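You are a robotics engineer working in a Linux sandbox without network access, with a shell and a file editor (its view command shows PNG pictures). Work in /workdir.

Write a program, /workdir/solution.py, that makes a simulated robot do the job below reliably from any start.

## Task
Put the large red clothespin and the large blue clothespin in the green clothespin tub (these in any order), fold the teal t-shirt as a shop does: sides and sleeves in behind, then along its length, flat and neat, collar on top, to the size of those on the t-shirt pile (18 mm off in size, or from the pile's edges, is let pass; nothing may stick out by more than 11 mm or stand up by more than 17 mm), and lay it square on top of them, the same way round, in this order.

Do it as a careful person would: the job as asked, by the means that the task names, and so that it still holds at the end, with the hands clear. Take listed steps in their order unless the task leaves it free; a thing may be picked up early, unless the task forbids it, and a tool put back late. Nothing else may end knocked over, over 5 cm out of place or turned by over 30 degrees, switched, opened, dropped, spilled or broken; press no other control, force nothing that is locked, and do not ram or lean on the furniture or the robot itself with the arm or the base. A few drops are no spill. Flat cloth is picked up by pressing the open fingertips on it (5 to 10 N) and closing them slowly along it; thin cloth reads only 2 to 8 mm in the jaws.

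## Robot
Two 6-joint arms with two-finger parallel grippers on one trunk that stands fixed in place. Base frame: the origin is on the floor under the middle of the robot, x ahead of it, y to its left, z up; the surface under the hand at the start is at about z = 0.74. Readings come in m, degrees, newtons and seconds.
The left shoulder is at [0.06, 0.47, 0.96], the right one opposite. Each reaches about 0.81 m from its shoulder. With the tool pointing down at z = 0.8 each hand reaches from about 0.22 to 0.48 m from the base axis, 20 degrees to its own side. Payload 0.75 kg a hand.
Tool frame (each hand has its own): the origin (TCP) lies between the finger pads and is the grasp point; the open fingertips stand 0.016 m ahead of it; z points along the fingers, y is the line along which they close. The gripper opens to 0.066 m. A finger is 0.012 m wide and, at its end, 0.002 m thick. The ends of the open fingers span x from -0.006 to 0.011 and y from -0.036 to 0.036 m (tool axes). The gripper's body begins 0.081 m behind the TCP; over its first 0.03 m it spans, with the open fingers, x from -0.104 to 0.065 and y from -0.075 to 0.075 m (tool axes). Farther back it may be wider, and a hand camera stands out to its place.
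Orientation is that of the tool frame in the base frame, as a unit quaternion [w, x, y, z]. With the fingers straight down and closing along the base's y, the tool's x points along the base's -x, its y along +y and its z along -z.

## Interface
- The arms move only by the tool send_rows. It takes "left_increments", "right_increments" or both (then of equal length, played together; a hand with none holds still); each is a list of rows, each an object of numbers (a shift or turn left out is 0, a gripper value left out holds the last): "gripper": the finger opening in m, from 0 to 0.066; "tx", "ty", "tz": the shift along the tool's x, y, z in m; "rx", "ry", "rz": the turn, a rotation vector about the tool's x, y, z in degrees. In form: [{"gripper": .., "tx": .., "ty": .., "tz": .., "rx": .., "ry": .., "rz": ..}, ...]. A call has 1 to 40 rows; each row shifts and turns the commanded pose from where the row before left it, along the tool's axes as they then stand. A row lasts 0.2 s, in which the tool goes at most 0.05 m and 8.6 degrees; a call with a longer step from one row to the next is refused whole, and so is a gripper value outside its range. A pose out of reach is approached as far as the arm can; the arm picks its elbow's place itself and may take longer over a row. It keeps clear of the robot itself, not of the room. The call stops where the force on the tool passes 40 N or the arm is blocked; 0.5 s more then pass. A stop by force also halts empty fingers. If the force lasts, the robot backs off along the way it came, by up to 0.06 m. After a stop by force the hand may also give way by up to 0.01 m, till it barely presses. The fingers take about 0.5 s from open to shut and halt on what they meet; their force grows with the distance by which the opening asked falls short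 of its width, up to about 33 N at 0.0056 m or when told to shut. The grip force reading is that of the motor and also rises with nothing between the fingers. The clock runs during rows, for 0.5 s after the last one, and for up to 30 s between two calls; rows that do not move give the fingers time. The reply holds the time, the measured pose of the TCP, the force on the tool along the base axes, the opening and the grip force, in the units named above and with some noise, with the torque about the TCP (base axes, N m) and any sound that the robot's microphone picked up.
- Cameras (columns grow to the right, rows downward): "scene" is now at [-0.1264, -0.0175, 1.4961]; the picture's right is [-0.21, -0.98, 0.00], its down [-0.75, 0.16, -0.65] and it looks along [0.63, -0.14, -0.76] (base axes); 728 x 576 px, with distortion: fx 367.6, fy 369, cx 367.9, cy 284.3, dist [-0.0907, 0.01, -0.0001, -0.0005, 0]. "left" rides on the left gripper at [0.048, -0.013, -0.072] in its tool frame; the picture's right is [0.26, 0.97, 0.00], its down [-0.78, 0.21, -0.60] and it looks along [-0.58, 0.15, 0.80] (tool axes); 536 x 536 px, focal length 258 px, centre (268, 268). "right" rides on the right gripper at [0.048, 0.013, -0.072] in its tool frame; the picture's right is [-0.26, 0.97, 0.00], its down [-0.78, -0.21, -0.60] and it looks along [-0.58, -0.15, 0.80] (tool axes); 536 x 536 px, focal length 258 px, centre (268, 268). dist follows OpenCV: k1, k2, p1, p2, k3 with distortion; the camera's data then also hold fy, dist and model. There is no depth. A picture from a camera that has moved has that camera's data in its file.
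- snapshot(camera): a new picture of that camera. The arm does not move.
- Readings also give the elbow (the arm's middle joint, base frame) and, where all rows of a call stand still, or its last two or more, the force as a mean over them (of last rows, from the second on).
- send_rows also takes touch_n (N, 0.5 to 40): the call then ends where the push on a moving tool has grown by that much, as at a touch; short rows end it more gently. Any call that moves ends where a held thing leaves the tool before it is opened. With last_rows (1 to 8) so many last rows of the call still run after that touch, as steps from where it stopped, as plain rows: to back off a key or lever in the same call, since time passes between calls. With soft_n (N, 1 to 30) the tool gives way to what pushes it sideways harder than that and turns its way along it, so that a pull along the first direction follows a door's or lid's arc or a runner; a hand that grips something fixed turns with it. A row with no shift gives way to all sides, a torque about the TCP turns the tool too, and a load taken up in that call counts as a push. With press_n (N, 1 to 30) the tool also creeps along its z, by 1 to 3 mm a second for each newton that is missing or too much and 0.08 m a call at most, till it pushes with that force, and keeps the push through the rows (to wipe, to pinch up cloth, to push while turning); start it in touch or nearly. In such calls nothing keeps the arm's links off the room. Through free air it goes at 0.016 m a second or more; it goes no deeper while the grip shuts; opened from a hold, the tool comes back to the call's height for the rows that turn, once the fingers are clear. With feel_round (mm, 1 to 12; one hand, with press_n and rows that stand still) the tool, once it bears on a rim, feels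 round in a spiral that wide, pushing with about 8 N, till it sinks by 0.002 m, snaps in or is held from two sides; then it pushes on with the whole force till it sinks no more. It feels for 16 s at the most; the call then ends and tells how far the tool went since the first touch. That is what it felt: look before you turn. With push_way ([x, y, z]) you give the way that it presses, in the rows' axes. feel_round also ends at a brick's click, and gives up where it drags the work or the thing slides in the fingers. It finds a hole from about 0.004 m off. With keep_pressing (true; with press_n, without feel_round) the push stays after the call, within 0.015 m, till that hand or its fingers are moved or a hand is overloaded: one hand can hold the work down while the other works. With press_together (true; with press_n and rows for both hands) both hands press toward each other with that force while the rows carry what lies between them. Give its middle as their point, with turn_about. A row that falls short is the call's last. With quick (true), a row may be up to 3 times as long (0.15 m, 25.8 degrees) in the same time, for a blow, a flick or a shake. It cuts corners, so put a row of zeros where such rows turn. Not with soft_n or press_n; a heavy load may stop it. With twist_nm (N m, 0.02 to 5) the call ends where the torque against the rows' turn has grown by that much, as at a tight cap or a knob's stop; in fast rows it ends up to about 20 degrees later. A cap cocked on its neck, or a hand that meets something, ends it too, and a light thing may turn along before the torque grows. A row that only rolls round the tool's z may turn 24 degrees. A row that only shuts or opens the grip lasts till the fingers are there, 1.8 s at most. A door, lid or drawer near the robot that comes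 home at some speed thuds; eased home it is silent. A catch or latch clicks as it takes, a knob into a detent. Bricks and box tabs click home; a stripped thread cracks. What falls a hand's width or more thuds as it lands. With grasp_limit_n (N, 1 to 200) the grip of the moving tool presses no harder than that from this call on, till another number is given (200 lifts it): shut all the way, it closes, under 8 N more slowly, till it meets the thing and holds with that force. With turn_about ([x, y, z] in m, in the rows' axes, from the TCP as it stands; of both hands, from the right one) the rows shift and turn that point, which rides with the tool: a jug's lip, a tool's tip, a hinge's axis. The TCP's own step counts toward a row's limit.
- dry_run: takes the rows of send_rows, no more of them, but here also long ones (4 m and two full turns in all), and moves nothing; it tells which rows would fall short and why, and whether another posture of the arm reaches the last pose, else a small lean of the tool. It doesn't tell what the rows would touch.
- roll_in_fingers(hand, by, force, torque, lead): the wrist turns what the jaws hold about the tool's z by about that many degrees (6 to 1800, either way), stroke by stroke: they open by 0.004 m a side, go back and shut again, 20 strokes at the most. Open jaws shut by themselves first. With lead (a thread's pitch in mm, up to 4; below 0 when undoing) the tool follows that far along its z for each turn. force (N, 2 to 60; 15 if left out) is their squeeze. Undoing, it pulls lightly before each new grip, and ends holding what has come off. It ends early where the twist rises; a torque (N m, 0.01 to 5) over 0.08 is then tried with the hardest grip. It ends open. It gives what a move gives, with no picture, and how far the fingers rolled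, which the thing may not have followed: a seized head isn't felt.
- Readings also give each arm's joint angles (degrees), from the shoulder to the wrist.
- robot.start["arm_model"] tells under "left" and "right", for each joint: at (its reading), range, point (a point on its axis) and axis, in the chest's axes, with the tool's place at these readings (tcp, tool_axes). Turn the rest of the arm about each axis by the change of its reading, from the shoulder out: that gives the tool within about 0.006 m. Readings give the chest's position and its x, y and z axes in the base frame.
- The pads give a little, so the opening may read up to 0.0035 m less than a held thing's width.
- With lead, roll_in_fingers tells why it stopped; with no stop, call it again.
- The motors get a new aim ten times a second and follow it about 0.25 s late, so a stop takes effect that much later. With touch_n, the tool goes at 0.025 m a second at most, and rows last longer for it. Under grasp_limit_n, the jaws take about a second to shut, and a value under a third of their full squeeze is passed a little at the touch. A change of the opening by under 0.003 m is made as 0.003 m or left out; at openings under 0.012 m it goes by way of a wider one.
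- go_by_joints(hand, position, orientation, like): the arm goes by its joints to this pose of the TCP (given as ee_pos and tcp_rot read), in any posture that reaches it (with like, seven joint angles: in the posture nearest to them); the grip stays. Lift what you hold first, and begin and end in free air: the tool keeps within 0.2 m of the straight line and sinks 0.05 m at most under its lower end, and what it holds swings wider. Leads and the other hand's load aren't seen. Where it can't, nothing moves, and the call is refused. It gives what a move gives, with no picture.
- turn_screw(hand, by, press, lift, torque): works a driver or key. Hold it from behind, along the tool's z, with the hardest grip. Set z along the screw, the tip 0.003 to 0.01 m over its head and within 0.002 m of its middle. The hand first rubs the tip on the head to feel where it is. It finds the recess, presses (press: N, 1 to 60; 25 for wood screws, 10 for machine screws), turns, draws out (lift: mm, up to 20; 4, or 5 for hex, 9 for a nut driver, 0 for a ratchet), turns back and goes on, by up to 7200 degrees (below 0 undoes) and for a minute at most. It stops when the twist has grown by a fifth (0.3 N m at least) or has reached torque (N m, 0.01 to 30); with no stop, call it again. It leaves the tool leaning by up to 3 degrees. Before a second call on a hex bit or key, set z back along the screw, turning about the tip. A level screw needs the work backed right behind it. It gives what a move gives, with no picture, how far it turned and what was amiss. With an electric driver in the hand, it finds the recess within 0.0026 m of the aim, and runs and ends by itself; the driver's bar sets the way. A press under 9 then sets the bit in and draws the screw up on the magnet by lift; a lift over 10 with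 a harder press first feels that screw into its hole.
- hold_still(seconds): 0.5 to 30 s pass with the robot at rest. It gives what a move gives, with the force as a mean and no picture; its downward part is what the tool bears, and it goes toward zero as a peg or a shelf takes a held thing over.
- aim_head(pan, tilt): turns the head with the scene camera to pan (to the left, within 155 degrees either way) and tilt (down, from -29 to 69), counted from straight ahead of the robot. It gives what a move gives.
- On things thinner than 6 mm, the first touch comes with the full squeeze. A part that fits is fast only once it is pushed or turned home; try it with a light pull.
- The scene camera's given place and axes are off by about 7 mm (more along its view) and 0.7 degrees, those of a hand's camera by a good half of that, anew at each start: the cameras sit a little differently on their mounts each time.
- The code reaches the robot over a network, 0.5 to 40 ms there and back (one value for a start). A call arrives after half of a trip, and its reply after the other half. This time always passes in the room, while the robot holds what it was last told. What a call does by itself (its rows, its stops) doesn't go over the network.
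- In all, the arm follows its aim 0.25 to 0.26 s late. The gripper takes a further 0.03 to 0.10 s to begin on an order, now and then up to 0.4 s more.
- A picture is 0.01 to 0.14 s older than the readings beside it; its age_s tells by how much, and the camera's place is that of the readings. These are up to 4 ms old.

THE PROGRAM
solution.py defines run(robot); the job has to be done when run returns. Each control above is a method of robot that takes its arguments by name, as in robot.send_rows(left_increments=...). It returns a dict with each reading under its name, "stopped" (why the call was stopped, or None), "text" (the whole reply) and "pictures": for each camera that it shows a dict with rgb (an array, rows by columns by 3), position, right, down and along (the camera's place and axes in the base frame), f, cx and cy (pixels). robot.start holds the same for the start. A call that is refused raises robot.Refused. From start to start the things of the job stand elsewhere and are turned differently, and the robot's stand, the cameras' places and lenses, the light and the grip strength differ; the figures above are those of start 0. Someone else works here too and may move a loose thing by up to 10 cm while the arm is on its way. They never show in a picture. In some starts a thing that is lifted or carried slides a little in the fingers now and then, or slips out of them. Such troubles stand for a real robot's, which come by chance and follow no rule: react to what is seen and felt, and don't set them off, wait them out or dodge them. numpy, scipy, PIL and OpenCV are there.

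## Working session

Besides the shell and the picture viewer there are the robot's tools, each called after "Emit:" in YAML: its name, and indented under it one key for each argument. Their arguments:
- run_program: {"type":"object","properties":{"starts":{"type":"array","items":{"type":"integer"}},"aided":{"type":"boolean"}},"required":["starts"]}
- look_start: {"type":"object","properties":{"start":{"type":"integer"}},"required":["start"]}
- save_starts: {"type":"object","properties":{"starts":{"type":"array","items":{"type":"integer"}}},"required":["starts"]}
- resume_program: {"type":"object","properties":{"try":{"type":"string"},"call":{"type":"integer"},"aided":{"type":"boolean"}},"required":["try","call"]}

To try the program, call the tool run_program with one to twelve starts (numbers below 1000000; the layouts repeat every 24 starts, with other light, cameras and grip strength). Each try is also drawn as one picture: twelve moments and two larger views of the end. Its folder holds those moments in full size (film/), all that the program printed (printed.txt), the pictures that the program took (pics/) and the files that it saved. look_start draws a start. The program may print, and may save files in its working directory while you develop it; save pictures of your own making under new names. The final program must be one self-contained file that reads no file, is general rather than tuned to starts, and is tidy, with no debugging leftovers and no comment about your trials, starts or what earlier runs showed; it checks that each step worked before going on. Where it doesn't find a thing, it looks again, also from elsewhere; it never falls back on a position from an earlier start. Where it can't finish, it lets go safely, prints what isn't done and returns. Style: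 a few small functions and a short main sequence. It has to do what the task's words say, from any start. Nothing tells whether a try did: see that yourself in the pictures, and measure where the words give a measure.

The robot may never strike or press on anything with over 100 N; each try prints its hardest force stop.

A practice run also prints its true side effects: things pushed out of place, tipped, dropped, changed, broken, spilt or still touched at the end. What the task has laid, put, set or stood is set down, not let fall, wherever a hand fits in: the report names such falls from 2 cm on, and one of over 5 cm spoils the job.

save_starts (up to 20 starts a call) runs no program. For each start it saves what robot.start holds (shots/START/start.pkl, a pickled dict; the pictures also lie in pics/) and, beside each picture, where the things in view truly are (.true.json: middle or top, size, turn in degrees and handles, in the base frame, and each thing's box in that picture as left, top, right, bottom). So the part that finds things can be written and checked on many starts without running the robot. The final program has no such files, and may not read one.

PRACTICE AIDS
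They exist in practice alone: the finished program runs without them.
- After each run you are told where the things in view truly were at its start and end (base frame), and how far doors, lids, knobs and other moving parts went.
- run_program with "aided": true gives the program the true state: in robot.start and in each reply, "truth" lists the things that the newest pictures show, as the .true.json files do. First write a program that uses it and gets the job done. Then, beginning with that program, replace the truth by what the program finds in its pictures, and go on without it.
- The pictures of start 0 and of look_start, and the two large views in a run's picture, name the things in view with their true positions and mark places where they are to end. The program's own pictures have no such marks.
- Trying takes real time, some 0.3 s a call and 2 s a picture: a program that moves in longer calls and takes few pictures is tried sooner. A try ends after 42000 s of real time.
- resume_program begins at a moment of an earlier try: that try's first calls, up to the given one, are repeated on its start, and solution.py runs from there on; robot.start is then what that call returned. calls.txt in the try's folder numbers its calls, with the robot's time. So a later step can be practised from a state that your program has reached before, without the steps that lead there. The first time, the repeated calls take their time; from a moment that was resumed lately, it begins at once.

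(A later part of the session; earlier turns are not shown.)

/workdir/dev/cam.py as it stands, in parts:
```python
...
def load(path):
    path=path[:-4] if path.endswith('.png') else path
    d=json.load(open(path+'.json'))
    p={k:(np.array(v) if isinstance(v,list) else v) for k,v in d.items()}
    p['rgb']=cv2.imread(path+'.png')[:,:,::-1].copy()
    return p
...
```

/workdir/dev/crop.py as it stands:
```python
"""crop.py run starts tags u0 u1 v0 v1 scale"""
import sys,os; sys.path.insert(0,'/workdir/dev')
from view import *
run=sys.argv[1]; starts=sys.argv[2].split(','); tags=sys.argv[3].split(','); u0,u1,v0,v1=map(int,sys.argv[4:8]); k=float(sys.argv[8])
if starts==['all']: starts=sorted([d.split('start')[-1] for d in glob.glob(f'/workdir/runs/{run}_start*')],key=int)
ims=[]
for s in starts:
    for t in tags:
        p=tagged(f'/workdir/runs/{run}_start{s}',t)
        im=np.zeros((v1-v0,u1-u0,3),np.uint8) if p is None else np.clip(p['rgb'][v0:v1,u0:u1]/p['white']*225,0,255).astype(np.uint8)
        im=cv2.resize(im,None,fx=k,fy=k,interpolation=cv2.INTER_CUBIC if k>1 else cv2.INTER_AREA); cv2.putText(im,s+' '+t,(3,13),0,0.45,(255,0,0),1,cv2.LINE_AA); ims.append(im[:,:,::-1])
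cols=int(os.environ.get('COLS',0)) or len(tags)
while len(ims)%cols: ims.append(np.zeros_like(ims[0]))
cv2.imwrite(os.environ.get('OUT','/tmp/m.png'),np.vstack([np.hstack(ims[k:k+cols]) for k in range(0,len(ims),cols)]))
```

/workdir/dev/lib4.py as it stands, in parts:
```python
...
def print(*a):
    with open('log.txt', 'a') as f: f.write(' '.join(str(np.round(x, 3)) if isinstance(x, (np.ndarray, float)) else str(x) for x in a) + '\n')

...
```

View /tmp/m.png

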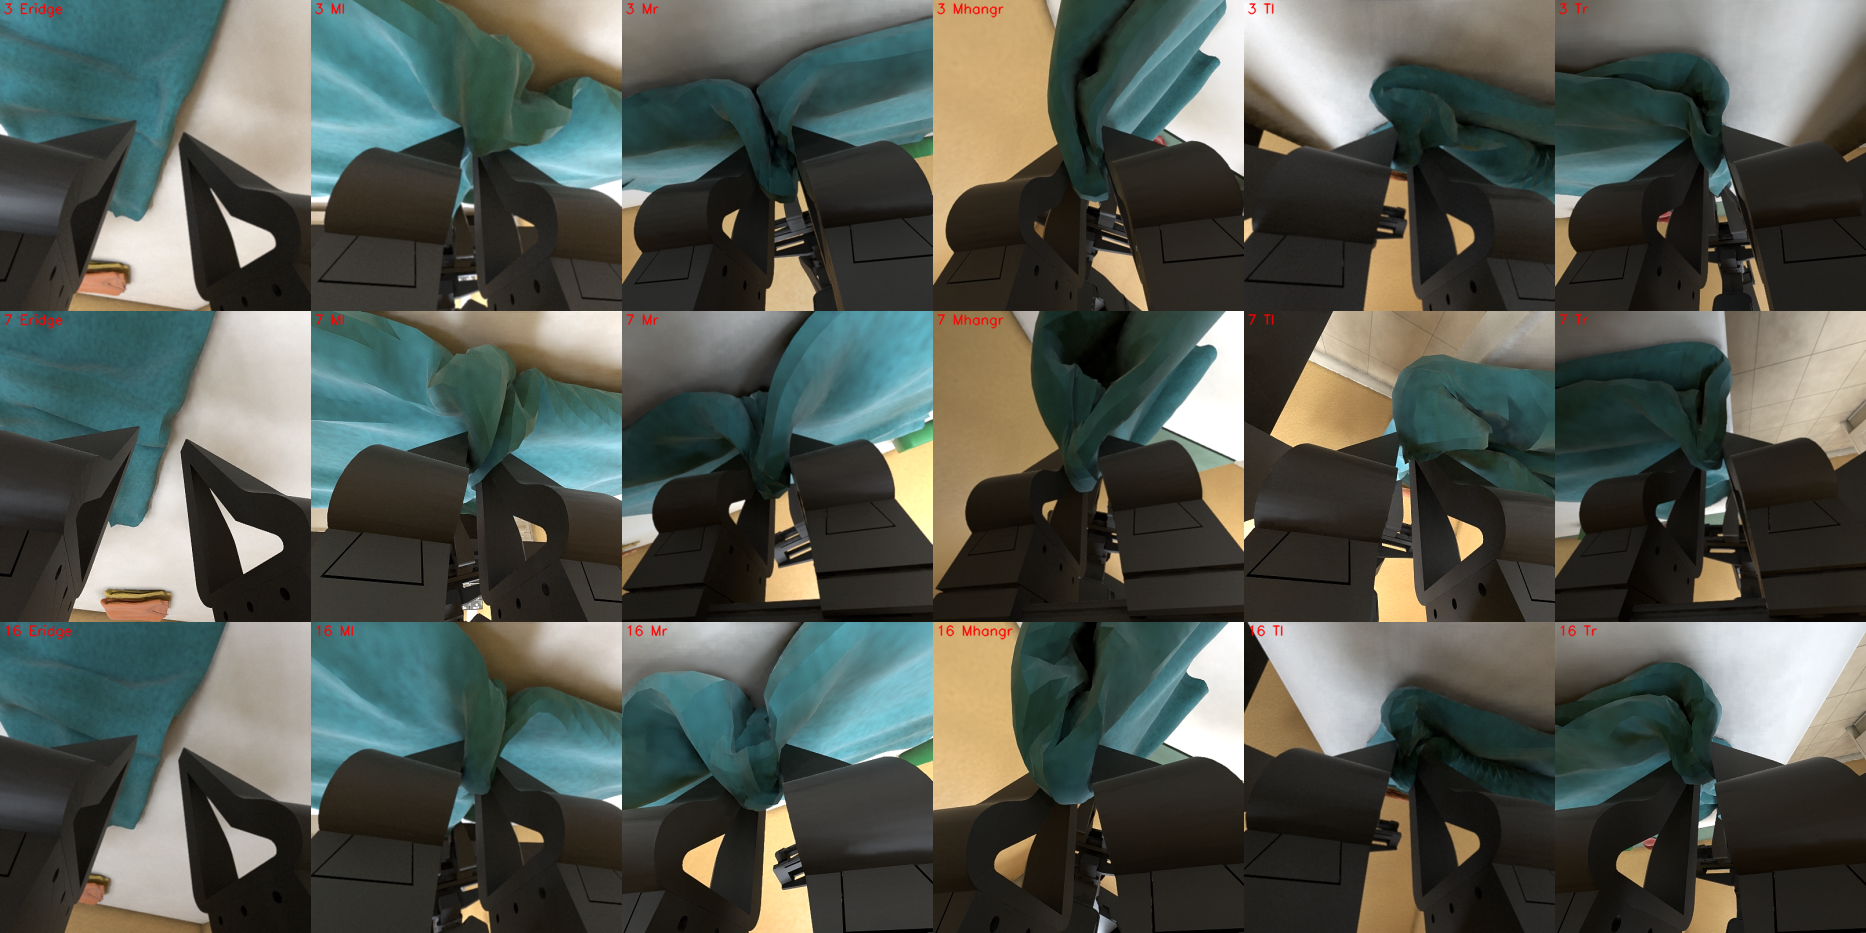

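```bash
cd /workdir; sed -n '/^def hang_and_lay\|^def by_\|^def re\|^def run/,$p' dev/e016.py | tail -90; COLS=6 python3 dev/crop.py 015 1,5,16 pack,pack2,T0up,Thang,Tlaid,end 220 560 110 400 0.92
```

```text
    o, ang, half, length = strip_frame(cloth(pic, TABLE + 0.008), -90, 0.08, 0.36); print('strip', o, ang, half, length)
    m, leg, least = grip_sides(A, pic, o, ang, length / 2 - 0.005, deep, 'M'); tilt = max(tilt, least); w = unit(0)
    A.play(leg(m, 0.86, ang, least), leg(m, 1.01, ang, least), dict(rows=1)); A.snap(tag='Mup')
    A.play(leg([0.44, 0.05], 1.02, -45, (least + tilt) / 2), leg([0.47, end[1]], 1.02, 0, tilt), dict(rows=2)); A.snap(tag='Mhang'); A.snap('right', 'Mhangr')
    A.play(leg(end + w * 0.33, 1.01, 0, tilt), dict(rows=2), *[leg(end + w * x, TABLE + z, 0, min(tilt, 50 + z * 200), step=0.022) for x, z in ((0.32, 0.245), (0.27, 0.215), (0.2, 0.17), (0.1, 0.09), (0.03, 0.035), (0, 0.016))])
    A.snap(tag='Mlaid')
    slide_off(A, 0, deep + 0.01 if tilt > 30 else 0.01)
    return A.snap(tag='pack')

def by_shoulders(A, pic, deep, tilt, end):
    o, ang, half, length = strip_frame(cloth(pic, TABLE + 0.008), -90, 0.08, 0.36); print('strip', o, ang, half, length)
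    back = 0.047 + deep * 0.7
    m, leg, least = grip_sides(A, pic, o, ang, length - back, deep, 'M'); tilt = max(tilt, least); w = unit(0); roll = 40 * (tilt > 30)
    hang = length - back; top = L - back; end = end + w * top
    A.play(leg(m - unit(ang) * 0.04, 0.90, ang, least), leg(m - unit(ang) * 0.10, TABLE + hang + 0.025, ang, least, step=0.04), dict(rows=1)); A.snap(tag='Mup')
    A.play(leg([0.47, 0.07], TABLE + hang + 0.03, -45, (least + tilt) / 2, roll / 2), leg([0.52, end[1]], TABLE + hang + 0.03, 0, tilt, roll), dict(rows=2)); A.snap(tag='Mhang'); A.snap('right', 'Mhangr')
    path = [(back + 0.06, hang + 0.025), (back + 0.02, hang - 0.015), (back - 0.07, hang - 0.08), (0.045 - top, top + 0.055), (-0.04 - top, top - 0.01), (-0.025 - top, top - 0.035)]
    A.play(*[leg(end + w * x, TABLE + z, 0, tilt, roll, 0.025) for x, z in path]); A.snap(tag='Mmid')
    A.play(*[leg(end + w * x, TABLE + z, 0, min(tilt, 42 + z * 200), roll * r, 0.022) for x, z, r in ((-0.09, 0.09, 0.9), (-0.035, 0.045, 0.7), (-0.003, 0.024, 0.5), (0, 0.02, 0))])
    A.snap(tag='Mlaid')
    slide_off(A, 0, deep + 0.01 if tilt > 30 else 0.01)
    return A.snap(tag='pack')

def packet(pic):
    C = cloth(pic, TABLE + 0.012); u = unit(0)
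    for _ in range(2):
        U = C @ u; o = C[U < U.min() + 0.05]; v = np.cross(UP, u)
        o = u * np.percentile(U, 4) + v * ((o @ v).max() + (o @ v).min()) / 2
        far = sum(ends(C, o, v, u, 0.17)) / 2; u = unit(heading(u * 0.15 + v * far))
    v = np.cross(UP, u); widths = [np.ptp(ends(C, o, v, u, a)) for a in (0.04, 0.11, 0.17)]; length = ((C - o) @ u).max()
    print('packet', o, heading(u), np.array(widths), length)
    return C, o, heading(u), widths, length

def relay(A, pic):
    C, o, ang, widths, length = packet(pic); u, v = unit(ang), unit(ang + 90)
    along = np.mean([ends(C, o, u, v, s * 0.1)[1] for s in (1, -1)]) - 0.017
    pinch(A, {h: leaning(h, at(o + u * along + v * s * 0.103, 0.76), ang, 0, 0) for h, s in SIDE.items()}, 0.04, scene=pic, tag='S', thick=0.012)
    leg = lambda a, z, half: {**{h: leaning(h, at(o + A.off[h] + u * a + v * s * half, 0.756 + z), ang, 15, ang - 90 * s) for h, s in SIDE.items()}, 'step': 0.025}
    A.play(leg(along - 0.02, 0.08, 0.105), leg(0.08, along - 0.03, 0.1), dict(rows=2)); A.snap(tag='Sup')
    A.play(leg(0.09, along - 0.05, 0.08), leg(0.14, 0.115, 0.08), leg(along - 0.025, 0.06, 0.1), leg(along, 0.02, 0.107))
    let_go(A, 0.022)
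    return A.snap(tag='packS')

def by_collar_end(A, pic, c, pyaw, deep):
    C, o, ang, widths, length = packet(pic); u, w = unit(ang), unit(pyaw); hang = length - 0.06; top = 0.781
    m, leg, least = grip_sides(A, pic, o, ang, hang, deep, 'T', 0.014)
    A.play(leg(m - u * 0.015, 0.82, ang, 35, 15, 0.02), dict(rows=1)); A.snap(tag='Tup')
    start = c - w * (L / 2 + 0.015)
    A.play(leg(m - u * 0.11, TABLE + hang, ang, 60, 55), leg(m - u * 0.12, top + hang + 0.04, ang, 60, 65), leg(start, top + hang + 0.035, pyaw, 60, 65), dict(rows=2)); A.snap(tag='Thang')
    A.play(*[leg(start + w * (hang + 0.015) * x, top + 0.02 + (hang - 0.02) * z, pyaw, 58, r, 0.02) for x, z, r in ((0.03, 0.97, 65), (0.3, 0.8, 60), (0.62, 0.52, 50), (0.9, 0.18, 35), (1.0, 0.03, 25), (1.0, 0.0, 0))])
    A.snap(tag='Tlaid')
    slide_off(A, pyaw, deep + 0.01)

VARIANTS = [('M', 0.05, 65), ('M', 0.05, 20), ('S', 0.045, 60), ('M', 0.035, 65), ('M', 0.035, 40), ('S', 0.03, 60), ('M', 0.05, 65), ('M', 0.02, 65), ('M', 0.035, 15), ('S', 0.045, 20), ('M', 0.045, 45), ('S', 0.04, 60)]

def run(robot):
    A = Arms(robot)
    T = {t['name']: t for t in robot.start['truth']}
    k = STARTS.index(LAYOUT[tuple(T['peg tub']['top'][:2])])
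    plan, deep, tilt = VARIANTS[k]; print('variant', plan, deep, tilt)
    A.call('aim_head', pan=0, tilt=46)
    park(A)
    pic = A.snap(tag='start'); view = top_view(pic, 0.752); front = table_front(pic)
    seen = [GRID[largest(colour_mask(view, c) * (GRID[..., 1] < 0.42) * (GRID[..., 1] > -0.1)) > 0].mean(0) for c in ('red', 'blue')]
    A.fix = at(np.mean([T[f'large {c} clothespin']['centre'][:2] for c in ('red', 'blue')], 0) - np.mean(seen, 0), 0); print('fix', A.fix, 'front', front)
    near = max(0.285, front + A.fix[0] + 0.025)
    clear_table(A, T); park(A, ['left'])
    open_by_sleeves(A)
    pic = open_by_hem(A)
    pic = turn_across(A, pic, near, 0.19)
    e = -0.178
    for i in range(3):
        pic = z_fold(A, pic, near + 0.22, 0.27 if plan == 'M' else 0.40, e, 0, f'Z{i}', 0.042, i > 0)
        o, ang, half, length = strip_frame(cloth(pic), -90, 0.04, 0.36); print('Z result', e, 2 * half, ang, length)
        if abs(2 * half - 0.208) < 0.012 or length < 0.46: break
        e += np.clip(2 * (2 * half - 0.208), -0.03, 0.03) * (2 * half < 0.235 or 0.5)
    if length < 0.46: return
    pic = (by_middle if plan == 'M' else by_shoulders)(A, pic, deep, tilt, np.array([max(0.29, near), 0.06, 0]))
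    if max(packet(pic)[3]) > 0.235 and plan == 'M': pic = relay(A, pic)
    c, yaw, _ = see_pile(A, 'p0')
    left = cloth(pic)[:, 1].min() - 0.035
    for i in range(2):
        goal = np.array([near + 0.11, left - W / 2, 0])
        if abs(c[1] - goal[1]) < 0.025: break
        push_pile(A, c, yaw, goal, 0, 15)
        c, yaw, pic = see_pile(A, 'p1')
    park(A, ['right']); pic = A.snap(tag='pack2')
    by_collar_end(A, pic, c, yaw, (0.025, 0.04)[k % 2])
    A.snap(tag='end')
    A.play(dict(right=reach('right', at(c - unit(yaw) * 0.10, 0.98), yaw), right_grip=0.066)); A.snap('right', 'endr')
```

View /tmp/m.png

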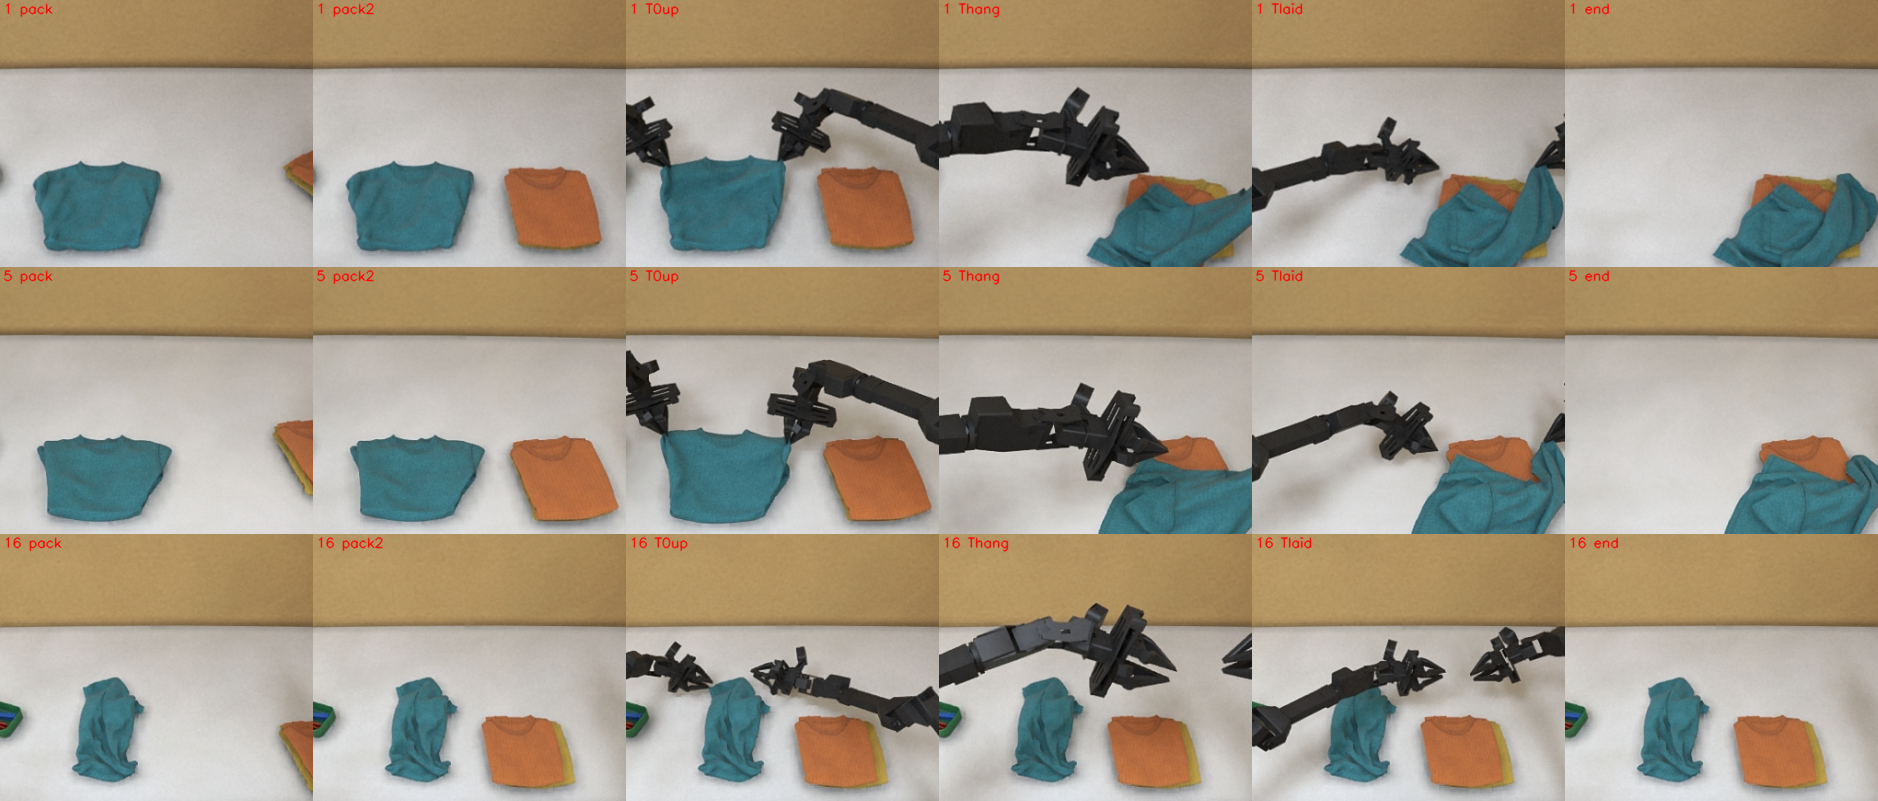

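```bash
cd /workdir; cat dev/fake.py dev/t.py; python3 - <<'E'
import json,glob,numpy as np
for s in range(24):
    f=glob.glob(f'/workdir/shots/{s}/pics/*scene*.true.json')[0]; T={t['name']:t for t in json.load(open(f))['things']}
    if s==0: print(json.dumps(T)[:3000])
    t=[v for k,v in T.items() if 'orange' in k or 'pile' in k]
    print(s,[(v['name'],v.get('top') or v.get('centre'),v.get('yaw')) for v in t])
E
```

```text
"""Run solution.py against a kinematic stand-in that replays given pictures."""
import sys, pickle, json, os, numpy as np
sys.path.insert(0,'/workdir/dev'); from cam import load
from scipy.spatial.transform import Rotation as Rot
class Fake:
    class Refused(Exception): pass
    def __init__(s,n,pics):
        s.start=pickle.load(open(f'/workdir/shots/{n}/start.pkl','rb')); s.truth=json.load(open(f'/workdir/shots/{n}/pics/000_scene.true.json'))['things']
        s.start['truth']=s.truth; s.r=dict(s.start); s.pics=pics; s.rows=0; s.tag=None
    def aim_head(s,**k): return s.r
    def send_rows(s,**k):
        s.r=dict(s.r); s.r['stopped']=None; s.r['text']=''
        for h in ('left','right'):
            rows=k.get(h+'_increments',[]); assert len(rows)<=40
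            p=np.array(s.r[h+'_ee_pos'],float); R=Rot.from_quat(np.roll(s.r[h+'_tcp_rot'],-1))
            for row in rows:
                t=[row.get(a,0) for a in ('tx','ty','tz')]; w=[row.get(a,0) for a in ('rx','ry','rz')]
                assert np.linalg.norm(t)<=0.05 and np.linalg.norm(w)<=8.6,(t,w)
                p=p+R.apply(t); R=R*Rot.from_rotvec(w,degrees=True)
                if 'gripper' in row: assert 0<=row['gripper']<=0.066; s.r[h+'_grip_width']=max(row['gripper'],0.004)
                sh=np.array([0.06,0.47 if h=='left' else -0.47,0.96]); d=np.linalg.norm(p-R.apply([0,0,0.2])-sh)
                if d>0.596: print('FAR',h,np.round(p,3),round(d,3))
                w=p-R.apply([0,0,0.2])-sh; yw=np.degrees(np.arctan2(w[1],w[0])); el=np.degrees(np.arcsin(w[2]/d)-np.arccos(min((d*d-0.0035)/(0.6*d),1)))
                F=Rot.from_euler('ZY',[yw,-(90+el)],degrees=True)*Rot.from_matrix(np.diag([-1.,1,-1])); q=(F.inv()*R).as_euler('ZYZ',degrees=True)
                if abs(q[0])>135 or q[1]<12 or q[1]>122 or abs(q[2])>171: print('WRIST',h,np.round(p,3),np.round(q),'t',s.r['t'])
                body=p+R.apply([[x,y,-0.081] for x in (-0.104,0.065) for y in (-0.075,0.075)])
                if body[:,2].min()<0.742: print('LOW',h,np.round(p,3),round(body[:,2].min(),3))
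                if ((body[:,0]<0.17)&(body[:,2]<0.835)).any(): print('PLATE',h,np.round(p,3))
            s.r[h+'_ee_pos']=list(p); s.r[h+'_tcp_rot']=list(np.roll(R.as_quat(),1))
        s.rows+=max(len(v) for a,v in k.items() if a.endswith('increments')); s.r['t']=round(s.r['t']+0.5+0.2*max(len(v) for a,v in k.items() if a.endswith('increments')),1)
        return s.r
    def snapshot(s,camera):
        tag=sys._getframe(2).f_locals.get('tag')
        p,tr=s.pics(camera,tag)
        return {'pictures':{camera:p},'truth':tr or s.truth}
import sys,glob; sys.path[:0]=['/workdir','/workdir/dev']
from fake import *
from view import tagged
import solution, cv2
S=solution
S.offset=lambda *a: np.zeros(3)
base=tagged('/workdir/runs/013_start0','flat')
def synth(poly,pile=None):
    p=dict(base); im=np.zeros_like(p['rgb']); im[:]=p['white'].astype(np.uint8)
    uv=S.project(p,np.c_[poly,np.full(len(poly),0.745)]); cv2.fillPoly(im,[(uv*16).astype(np.int32)],(70,150,150),shift=4)
    if pile is not None:
        q=np.array([pile+S.unit(Y)[:2]*a*0.122+S.unit(Y+90)[:2]*b*0.107 for a,b in ((1,1),(1,-1),(-1,-1),(-1,1))])
        cv2.fillPoly(im,[(S.project(p,np.c_[q,np.full(4,0.78)])*16).astype(np.int32)],(225,115,50),shift=4)
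    p['rgb']=im; return p
half=[(0,0.172),(0.26,0.172),(0.255,0.2),(0.36,0.25),(0.415,0.165),(0.447,0.1075),(0.48,0.055),(0.466,0.02)]
sh=np.array(half+[(u,-v) for u,v in half[::-1]])
def pics(cam,tag):
    tr=None; pile=np.array([0.42,-0.45]); poly=np.array([[0.9,0],[0.91,0],[0.9,0.01]])
    if tag=='hang': tr=[dict(name='teal t',own_corners=[[0.343,0.081,0.894],[0.433,0.05,1.08],[0.42,-0.013,1.372],[0.435,0.0,0.894]],neck=[0,0,0],lies_open=0,top_z=0)]
    elif tag=='lay1': tr=[dict(name='teal t',own_corners=[[0.56,0.19,0.74],[0.62,-0.13,0.74],[0.42,-0.013,1.372],[0.435,0.0,0.894]],neck=[0.3,0,0],lies_open=0,top_z=0)]
    elif tag=='Hapex': tr=[dict(name='teal t',own_corners=[[0.35,0.11,0.8],[0.45,0.11,0.8]],neck=[0.39,-0.10,0.8],lies_open=0,top_z=0)]
    elif tag not in ('start','heap'): tr=[dict(name='x')]
    y0=0.472; plan='D'
    if tag=='flat': poly=np.c_[0.685-sh[:,0],sh[:,1]]
    if tag=='R': poly=np.c_[0.27+0.17+np.maximum(sh[:,1],-0.172),0.205-sh[:,0]]
    if tag=='B': poly=np.c_[0.285+0.1075+np.maximum(sh[:,1],-0.1075),y0-sh[:,0]]
    if tag in('strip','Z0','Z1','Z2','p0','p1'): poly=np.c_[0.29+0.1075+np.clip(sh[:,1],-0.1075,0.1075)*0.95,y0-sh[:,0]]
    pk=np.c_[np.maximum(sh[:,0],0.236)-0.236,np.clip(sh[:,1],-0.1075,0.1075)]
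    if tag in('H','Hapex'): poly=np.c_[0.3925+pk[:,1],0.13-pk[:,0] if plan=='H' else -0.13+pk[:,0]]
    if tag in('pack','packS','pack2','end') or tag in('p0','p1') and plan=='T': poly=np.array([0.6,0.08])-pk[:,:1]*S.unit(0)[:2]+pk[:,1:]*S.unit(90)[:2] if plan=='H' else pk*[1,1.05]+[0.28,0.13]
    if tag=='p1': pile=np.array([0.40,-0.16])
    if tag and tag[:3] in('mid','lai','end'): poly=np.array([0.40,-0.16])+(pk[:,:1]-0.125)*S.unit(Y)[:2]+pk[:,1:]*S.unit(Y+90)[:2]
    if tag=='start': return tagged(f'/workdir/runs/013_start{N}','start'),None
    return synth(poly,pile),tr
for N,K in [(0,int(a)) for a in sys.argv[1:]]:
    Y=15; S.STARTS=[-1]*12; S.STARTS[K]=N
    R=Fake(N,pics); solution.run(R); print(K,R.r['t'])
{"large red clothespin": {"name": "large red clothespin", "centre": [0.292, 0.067, 0.748], "size": [0.084, 0.018, 0.016], "yaw": 167.0, "tilt": 0, "foot_top_z": [0.74, 0.756], "box": [288, 347, 301, 384]}, "peg tub": {"name": "peg tub", "top": [0.553, 0.215, 0.744], "size": [0.124, 0.094], "yaw": -64.0}, "large blue clothespin": {"name": "large blue clothespin", "centre": [0.448, 0.064, 0.748], "size": [0.084, 0.018, 0.016], "yaw": -96.0, "tilt": 0, "foot_top_z": [0.74, 0.756], "box": [274, 304, 308, 315]}, "teal t-shirt": {"name": "teal t-shirt", "centre": [0.483, -0.173, 0.768], "corners": [[0.382, -0.202, 0.742], [0.463, -0.311, 0.766], [0.597, -0.217, 0.742], [0.514, -0.021, 0.77]], "top_z": 0.819, "own_corners": [[0.485, -0.216, 0.743], [0.425, -0.2, 0.741], [0.506, -0.033, 0.741], [0.524, -0.251, 0.745]], "lies_open": 0.22, "neck": [0.539, -0.223, 0.742], "box": [320, 253, 434, 314]}}
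0 []
1 []
2 []
3 []
4 []
5 []
6 []
7 []
8 []
9 []
10 []
11 []
12 []
13 [('folded orange t-shirt', [0.413, -0.352, 0.771], -119.0)]
14 [('folded orange t-shirt', [0.453, -0.384, 0.771], -64.0)]
15 []
16 []
17 []
18 [('folded orange t-shirt', [0.373, -0.708, 0.771], -117.0)]
19 []
20 []
21 []
22 []
23 []
```

```bash
cd /workdir; for s in 0 1 3 4 5 6 7 10 15 16 17 23; do echo "$s $(grep -h '^pile' runs/017_start$s/log.txt | head -1) $(grep -h '^fix' runs/017_start$s/log.txt)"; done; grep -v '^ *!!' runs/018_start10/log.txt | sed -n '/snap scene R /,$p' | cut -c1-170 | head -30; grep '!!' runs/018_start10/log.txt | tail -8 | cut -c1-200; grep -h "snap scene \(start\|heap\|lay1\|flat\|R\|Z0\) " -B1 runs/017_start3/log.txt | grep -o "t=[0-9.]* r=[0-9]*"
```

```text
0 pile [ 0.487 -0.523  0.   ] 0.0 0.23 0.206 fix [-0.002  0.007  0.   ] front 0.226
1 pile [ 0.5  -0.54  0.  ] 32.125 0.232 0.216 fix [-0.02  -0.002  0.   ] front 0.24
3 pile [ 0.417 -0.505  0.   ] 12.875 0.23 0.209 fix [0.011 0.002 0.   ] front 0.21
4 pile [ 0.415 -0.49   0.   ] 7.696 0.226 0.204 fix [-0.011 -0.005  0.   ] front 0.23
5 pile [ 0.489 -0.486  0.   ] 10.008 0.23 0.207 fix [-0.005 -0.011  0.   ] front 0.224
6 pile [ 0.525 -0.578  0.   ] 22.62 0.227 0.211 fix [0.007 0.009 0.   ] front 0.25
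7 pile [ 0.56  -0.573  0.   ] 16.26 0.23 0.212 fix [-0.004 -0.001  0.   ] front 0.258
10 pile [ 0.373 -0.457  0.   ] 18.435 0.231 0.21 fix [0.011 0.006 0.   ] front 0.204
15 pile [ 0.399 -0.486  0.   ] 16.699 0.238 0.22 fix [0.    0.001 0.   ] front 0.22
16 pile [ 0.377 -0.528  0.   ] 6.633 0.226 0.205 fix [0.015 0.002 0.   ] front 0.208
17 pile [ 0.443 -0.524  0.   ] 0.924 0.229 0.206 fix [ 0.002 -0.005  0.   ] front 0.256
23 pile [ 0.479 -0.488  0.   ] 2.246 0.227 0.21 fix [-0.007  0.025  0.   ] front 0.228
#42 snap scene R own=[[0.532, 0.202, 0.755], [0.256, 0.201, 0.756], [0.601, 0.21, 0.742], [0.63, 0.101, 0.741]] neck=[0.501, 0.134, 0.742] open=0.39 top=0.782 
collar [0.635 0.033 0.   ] [0.584 0.022 0.   ] 0.052 0.076
#43 t=101.0 r=1344 l [0.494 0.323 0.856] [-58   0   0] err=[-35  44  80] F=[-8.6, 3.0, 0.1] w=0.0391
#43 t=101.0 r=1344 r [ 0.56  -0.08   0.875] [83 42 39] err=[ -72 -129   88] F=[-7.1, -5.8, 4.4] w=0.0391
#44 t=101.8 r=1344 l [0.501 0.312 0.836] [-61   0   0] err=[-28  32  60] F=[-8.9, 3.5, 1.0] w=0.0391
#44 t=101.8 r=1344 r [ 0.568 -0.073  0.87 ] [85 43 39] err=[ -63 -122   83] F=[-6.1, -6.5, 4.2] w=0.0391
#45 snap left Z0prel
offset 4 -9 0.879
#46 snap right Z0prer
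offset -10 -1 0.914
#47 t=102.6 r=1346 l [0.51  0.301 0.819] [-63   0   0] err=[-22  31  73] F=[-8.5, 3.4, 1.0] w=0.0391
#47 t=102.6 r=1346 r [ 0.572 -0.064  0.867] [87 43 40] err=[ -50 -112  129] F=[-4.9, -6.4, 5.0] w=0.0391
#48 t=103.3 r=1347 l [0.511 0.298 0.814] [-64   0   0] err=[-21  28  68] F=[-9.1, 3.5, 1.1] w=0.0391
#48 t=103.3 r=1347 r [ 0.577 -0.06   0.862] [87 43 41] err=[ -45 -108  124] F=[-5.5, -6.3, 5.5] w=0.0391
#49 t=104.6 r=1347 l [0.518 0.292 0.796] [-66   0   0] err=[-15  21  50] F=[-9.3, 3.2, 1.9] w=0.0333
#49 t=104.6 r=1347 r [ 0.579 -0.056  0.859] [89 43 41] err=[ -43 -104  121] F=[-5.9, -5.4, 5.1] w=0.033
#50 t=105.8 r=1358 l [0.522 0.287 0.783] [-67   0   0] err=[-11  17  37] F=[-9.0, 3.4, 2.4] w=0.0252
#50 t=105.8 r=1358 r [ 0.584 -0.048  0.853] [90 43 41] err=[-37 -96 115] F=[-4.9, -6.3, 5.9] w=0.0252
#51 snap left Z0l
#52 snap right Z0r
pinched Z0 [0.0252, 0.0252]
#53 t=106.9 r=1372 l [0.522 0.286 0.784] [-67   0   0] err=[ 0 -1 -2] F=[-5.0, 2.3, -0.5] w=0.0496
#53 t=106.9 r=1372 r [ 0.584 -0.047  0.854] [90 43 42] err=[ 0  1 -2] F=[-3.3, -2.4, 2.3] w=0.0496
#54 t=110.9 r=1382 l [0.334 0.495 0.999] [-1  0  0] err=[ 4 -5 -1] F=[6.3, 0.9, 0.8] w=0.0496
#54 t=110.9 r=1382 r [ 0.333 -0.5    0.994] [1 0 2] err=[ 3  0 -6] F=[6.1, 0.2, 2.5] w=0.0496
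#55 snap scene None own=[[0.532, 0.202, 0.755], [0.256, 0.201, 0.756], [0.601, 0.21, 0.742], [0.63, 0.1, 0.741]] neck=[0.501, 0.134, 0.742] open=0.38 top=0.782 
collar [0.635 0.033 0.   ] [0.584 0.022 0.   ] 0.052 0.076
#56 t=114.5 r=1386 l [0.492 0.316 0.857] [-58   0   0] err=[-36  36  81] F=[-8.5, 2.6, 0.3] w=0.0496
#56 t=114.5 r=1386 r [ 0.563 -0.084  0.878] [84 43 39] err=[ -68 -133   88] F=[-4.3, -6.3, 5.3] w=0.0496
#57 t=115.2 r=1387 l [0.5   0.306 0.838] [-62   0   0] err=[-29  26  62] F=[-8.2, 3.3, 1.5] w=0.0496
   !! right hand out of reach, approached as far as the arm can: row 1 (row 1: joint 6 at its end (1 is at the shoulder); short by 0.03 m and 6.0 degrees)
   !! right hand out of reach, approached as far as the arm can: row 1 (row 1: joint 6 at its end (1 is at the shoulder); short by 0.007 m and 2.0 degrees)
   !! right hand out of reach, approached as far as the arm can: row 1 (row 1: joint 6 at its end (1 is at the shoulder); short by 0.031 m and 6.0 degrees)
   !! right hand out of reach, approached as far as the arm can: row 1 (row 1: joint 6 at its end (1 is at the shoulder); short by 0.035 m and 6.0 degrees)
   !! right hand out of reach, approached as far as the arm can: row 1 (row 1: the arm can't take that pose from this posture; short by 0.008 m and 1.0 degr
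   !! right hand out of reach, approached as far as the arm can: row 14 (row 14: the arm is stretched; short by 0.018 m and 2.0 degrees)
   !! right hand out of reach, approached as far as the arm can: row 26 (row 26: joint 2 at its end (1 is at the shoulder); short by 0.018 m and 4.0 degrees
   !! right hand out of reach, approached as far as the arm can: row 1 (row 1: joint 2 at its end (1 is at the shoulder); short by 0.016 m and 2.0 degrees)
t=4.1 r=3
t=31.1 r=30
t=55.5 r=534
t=73.8 r=756
t=93.8 r=969
t=115.8 r=1273
```

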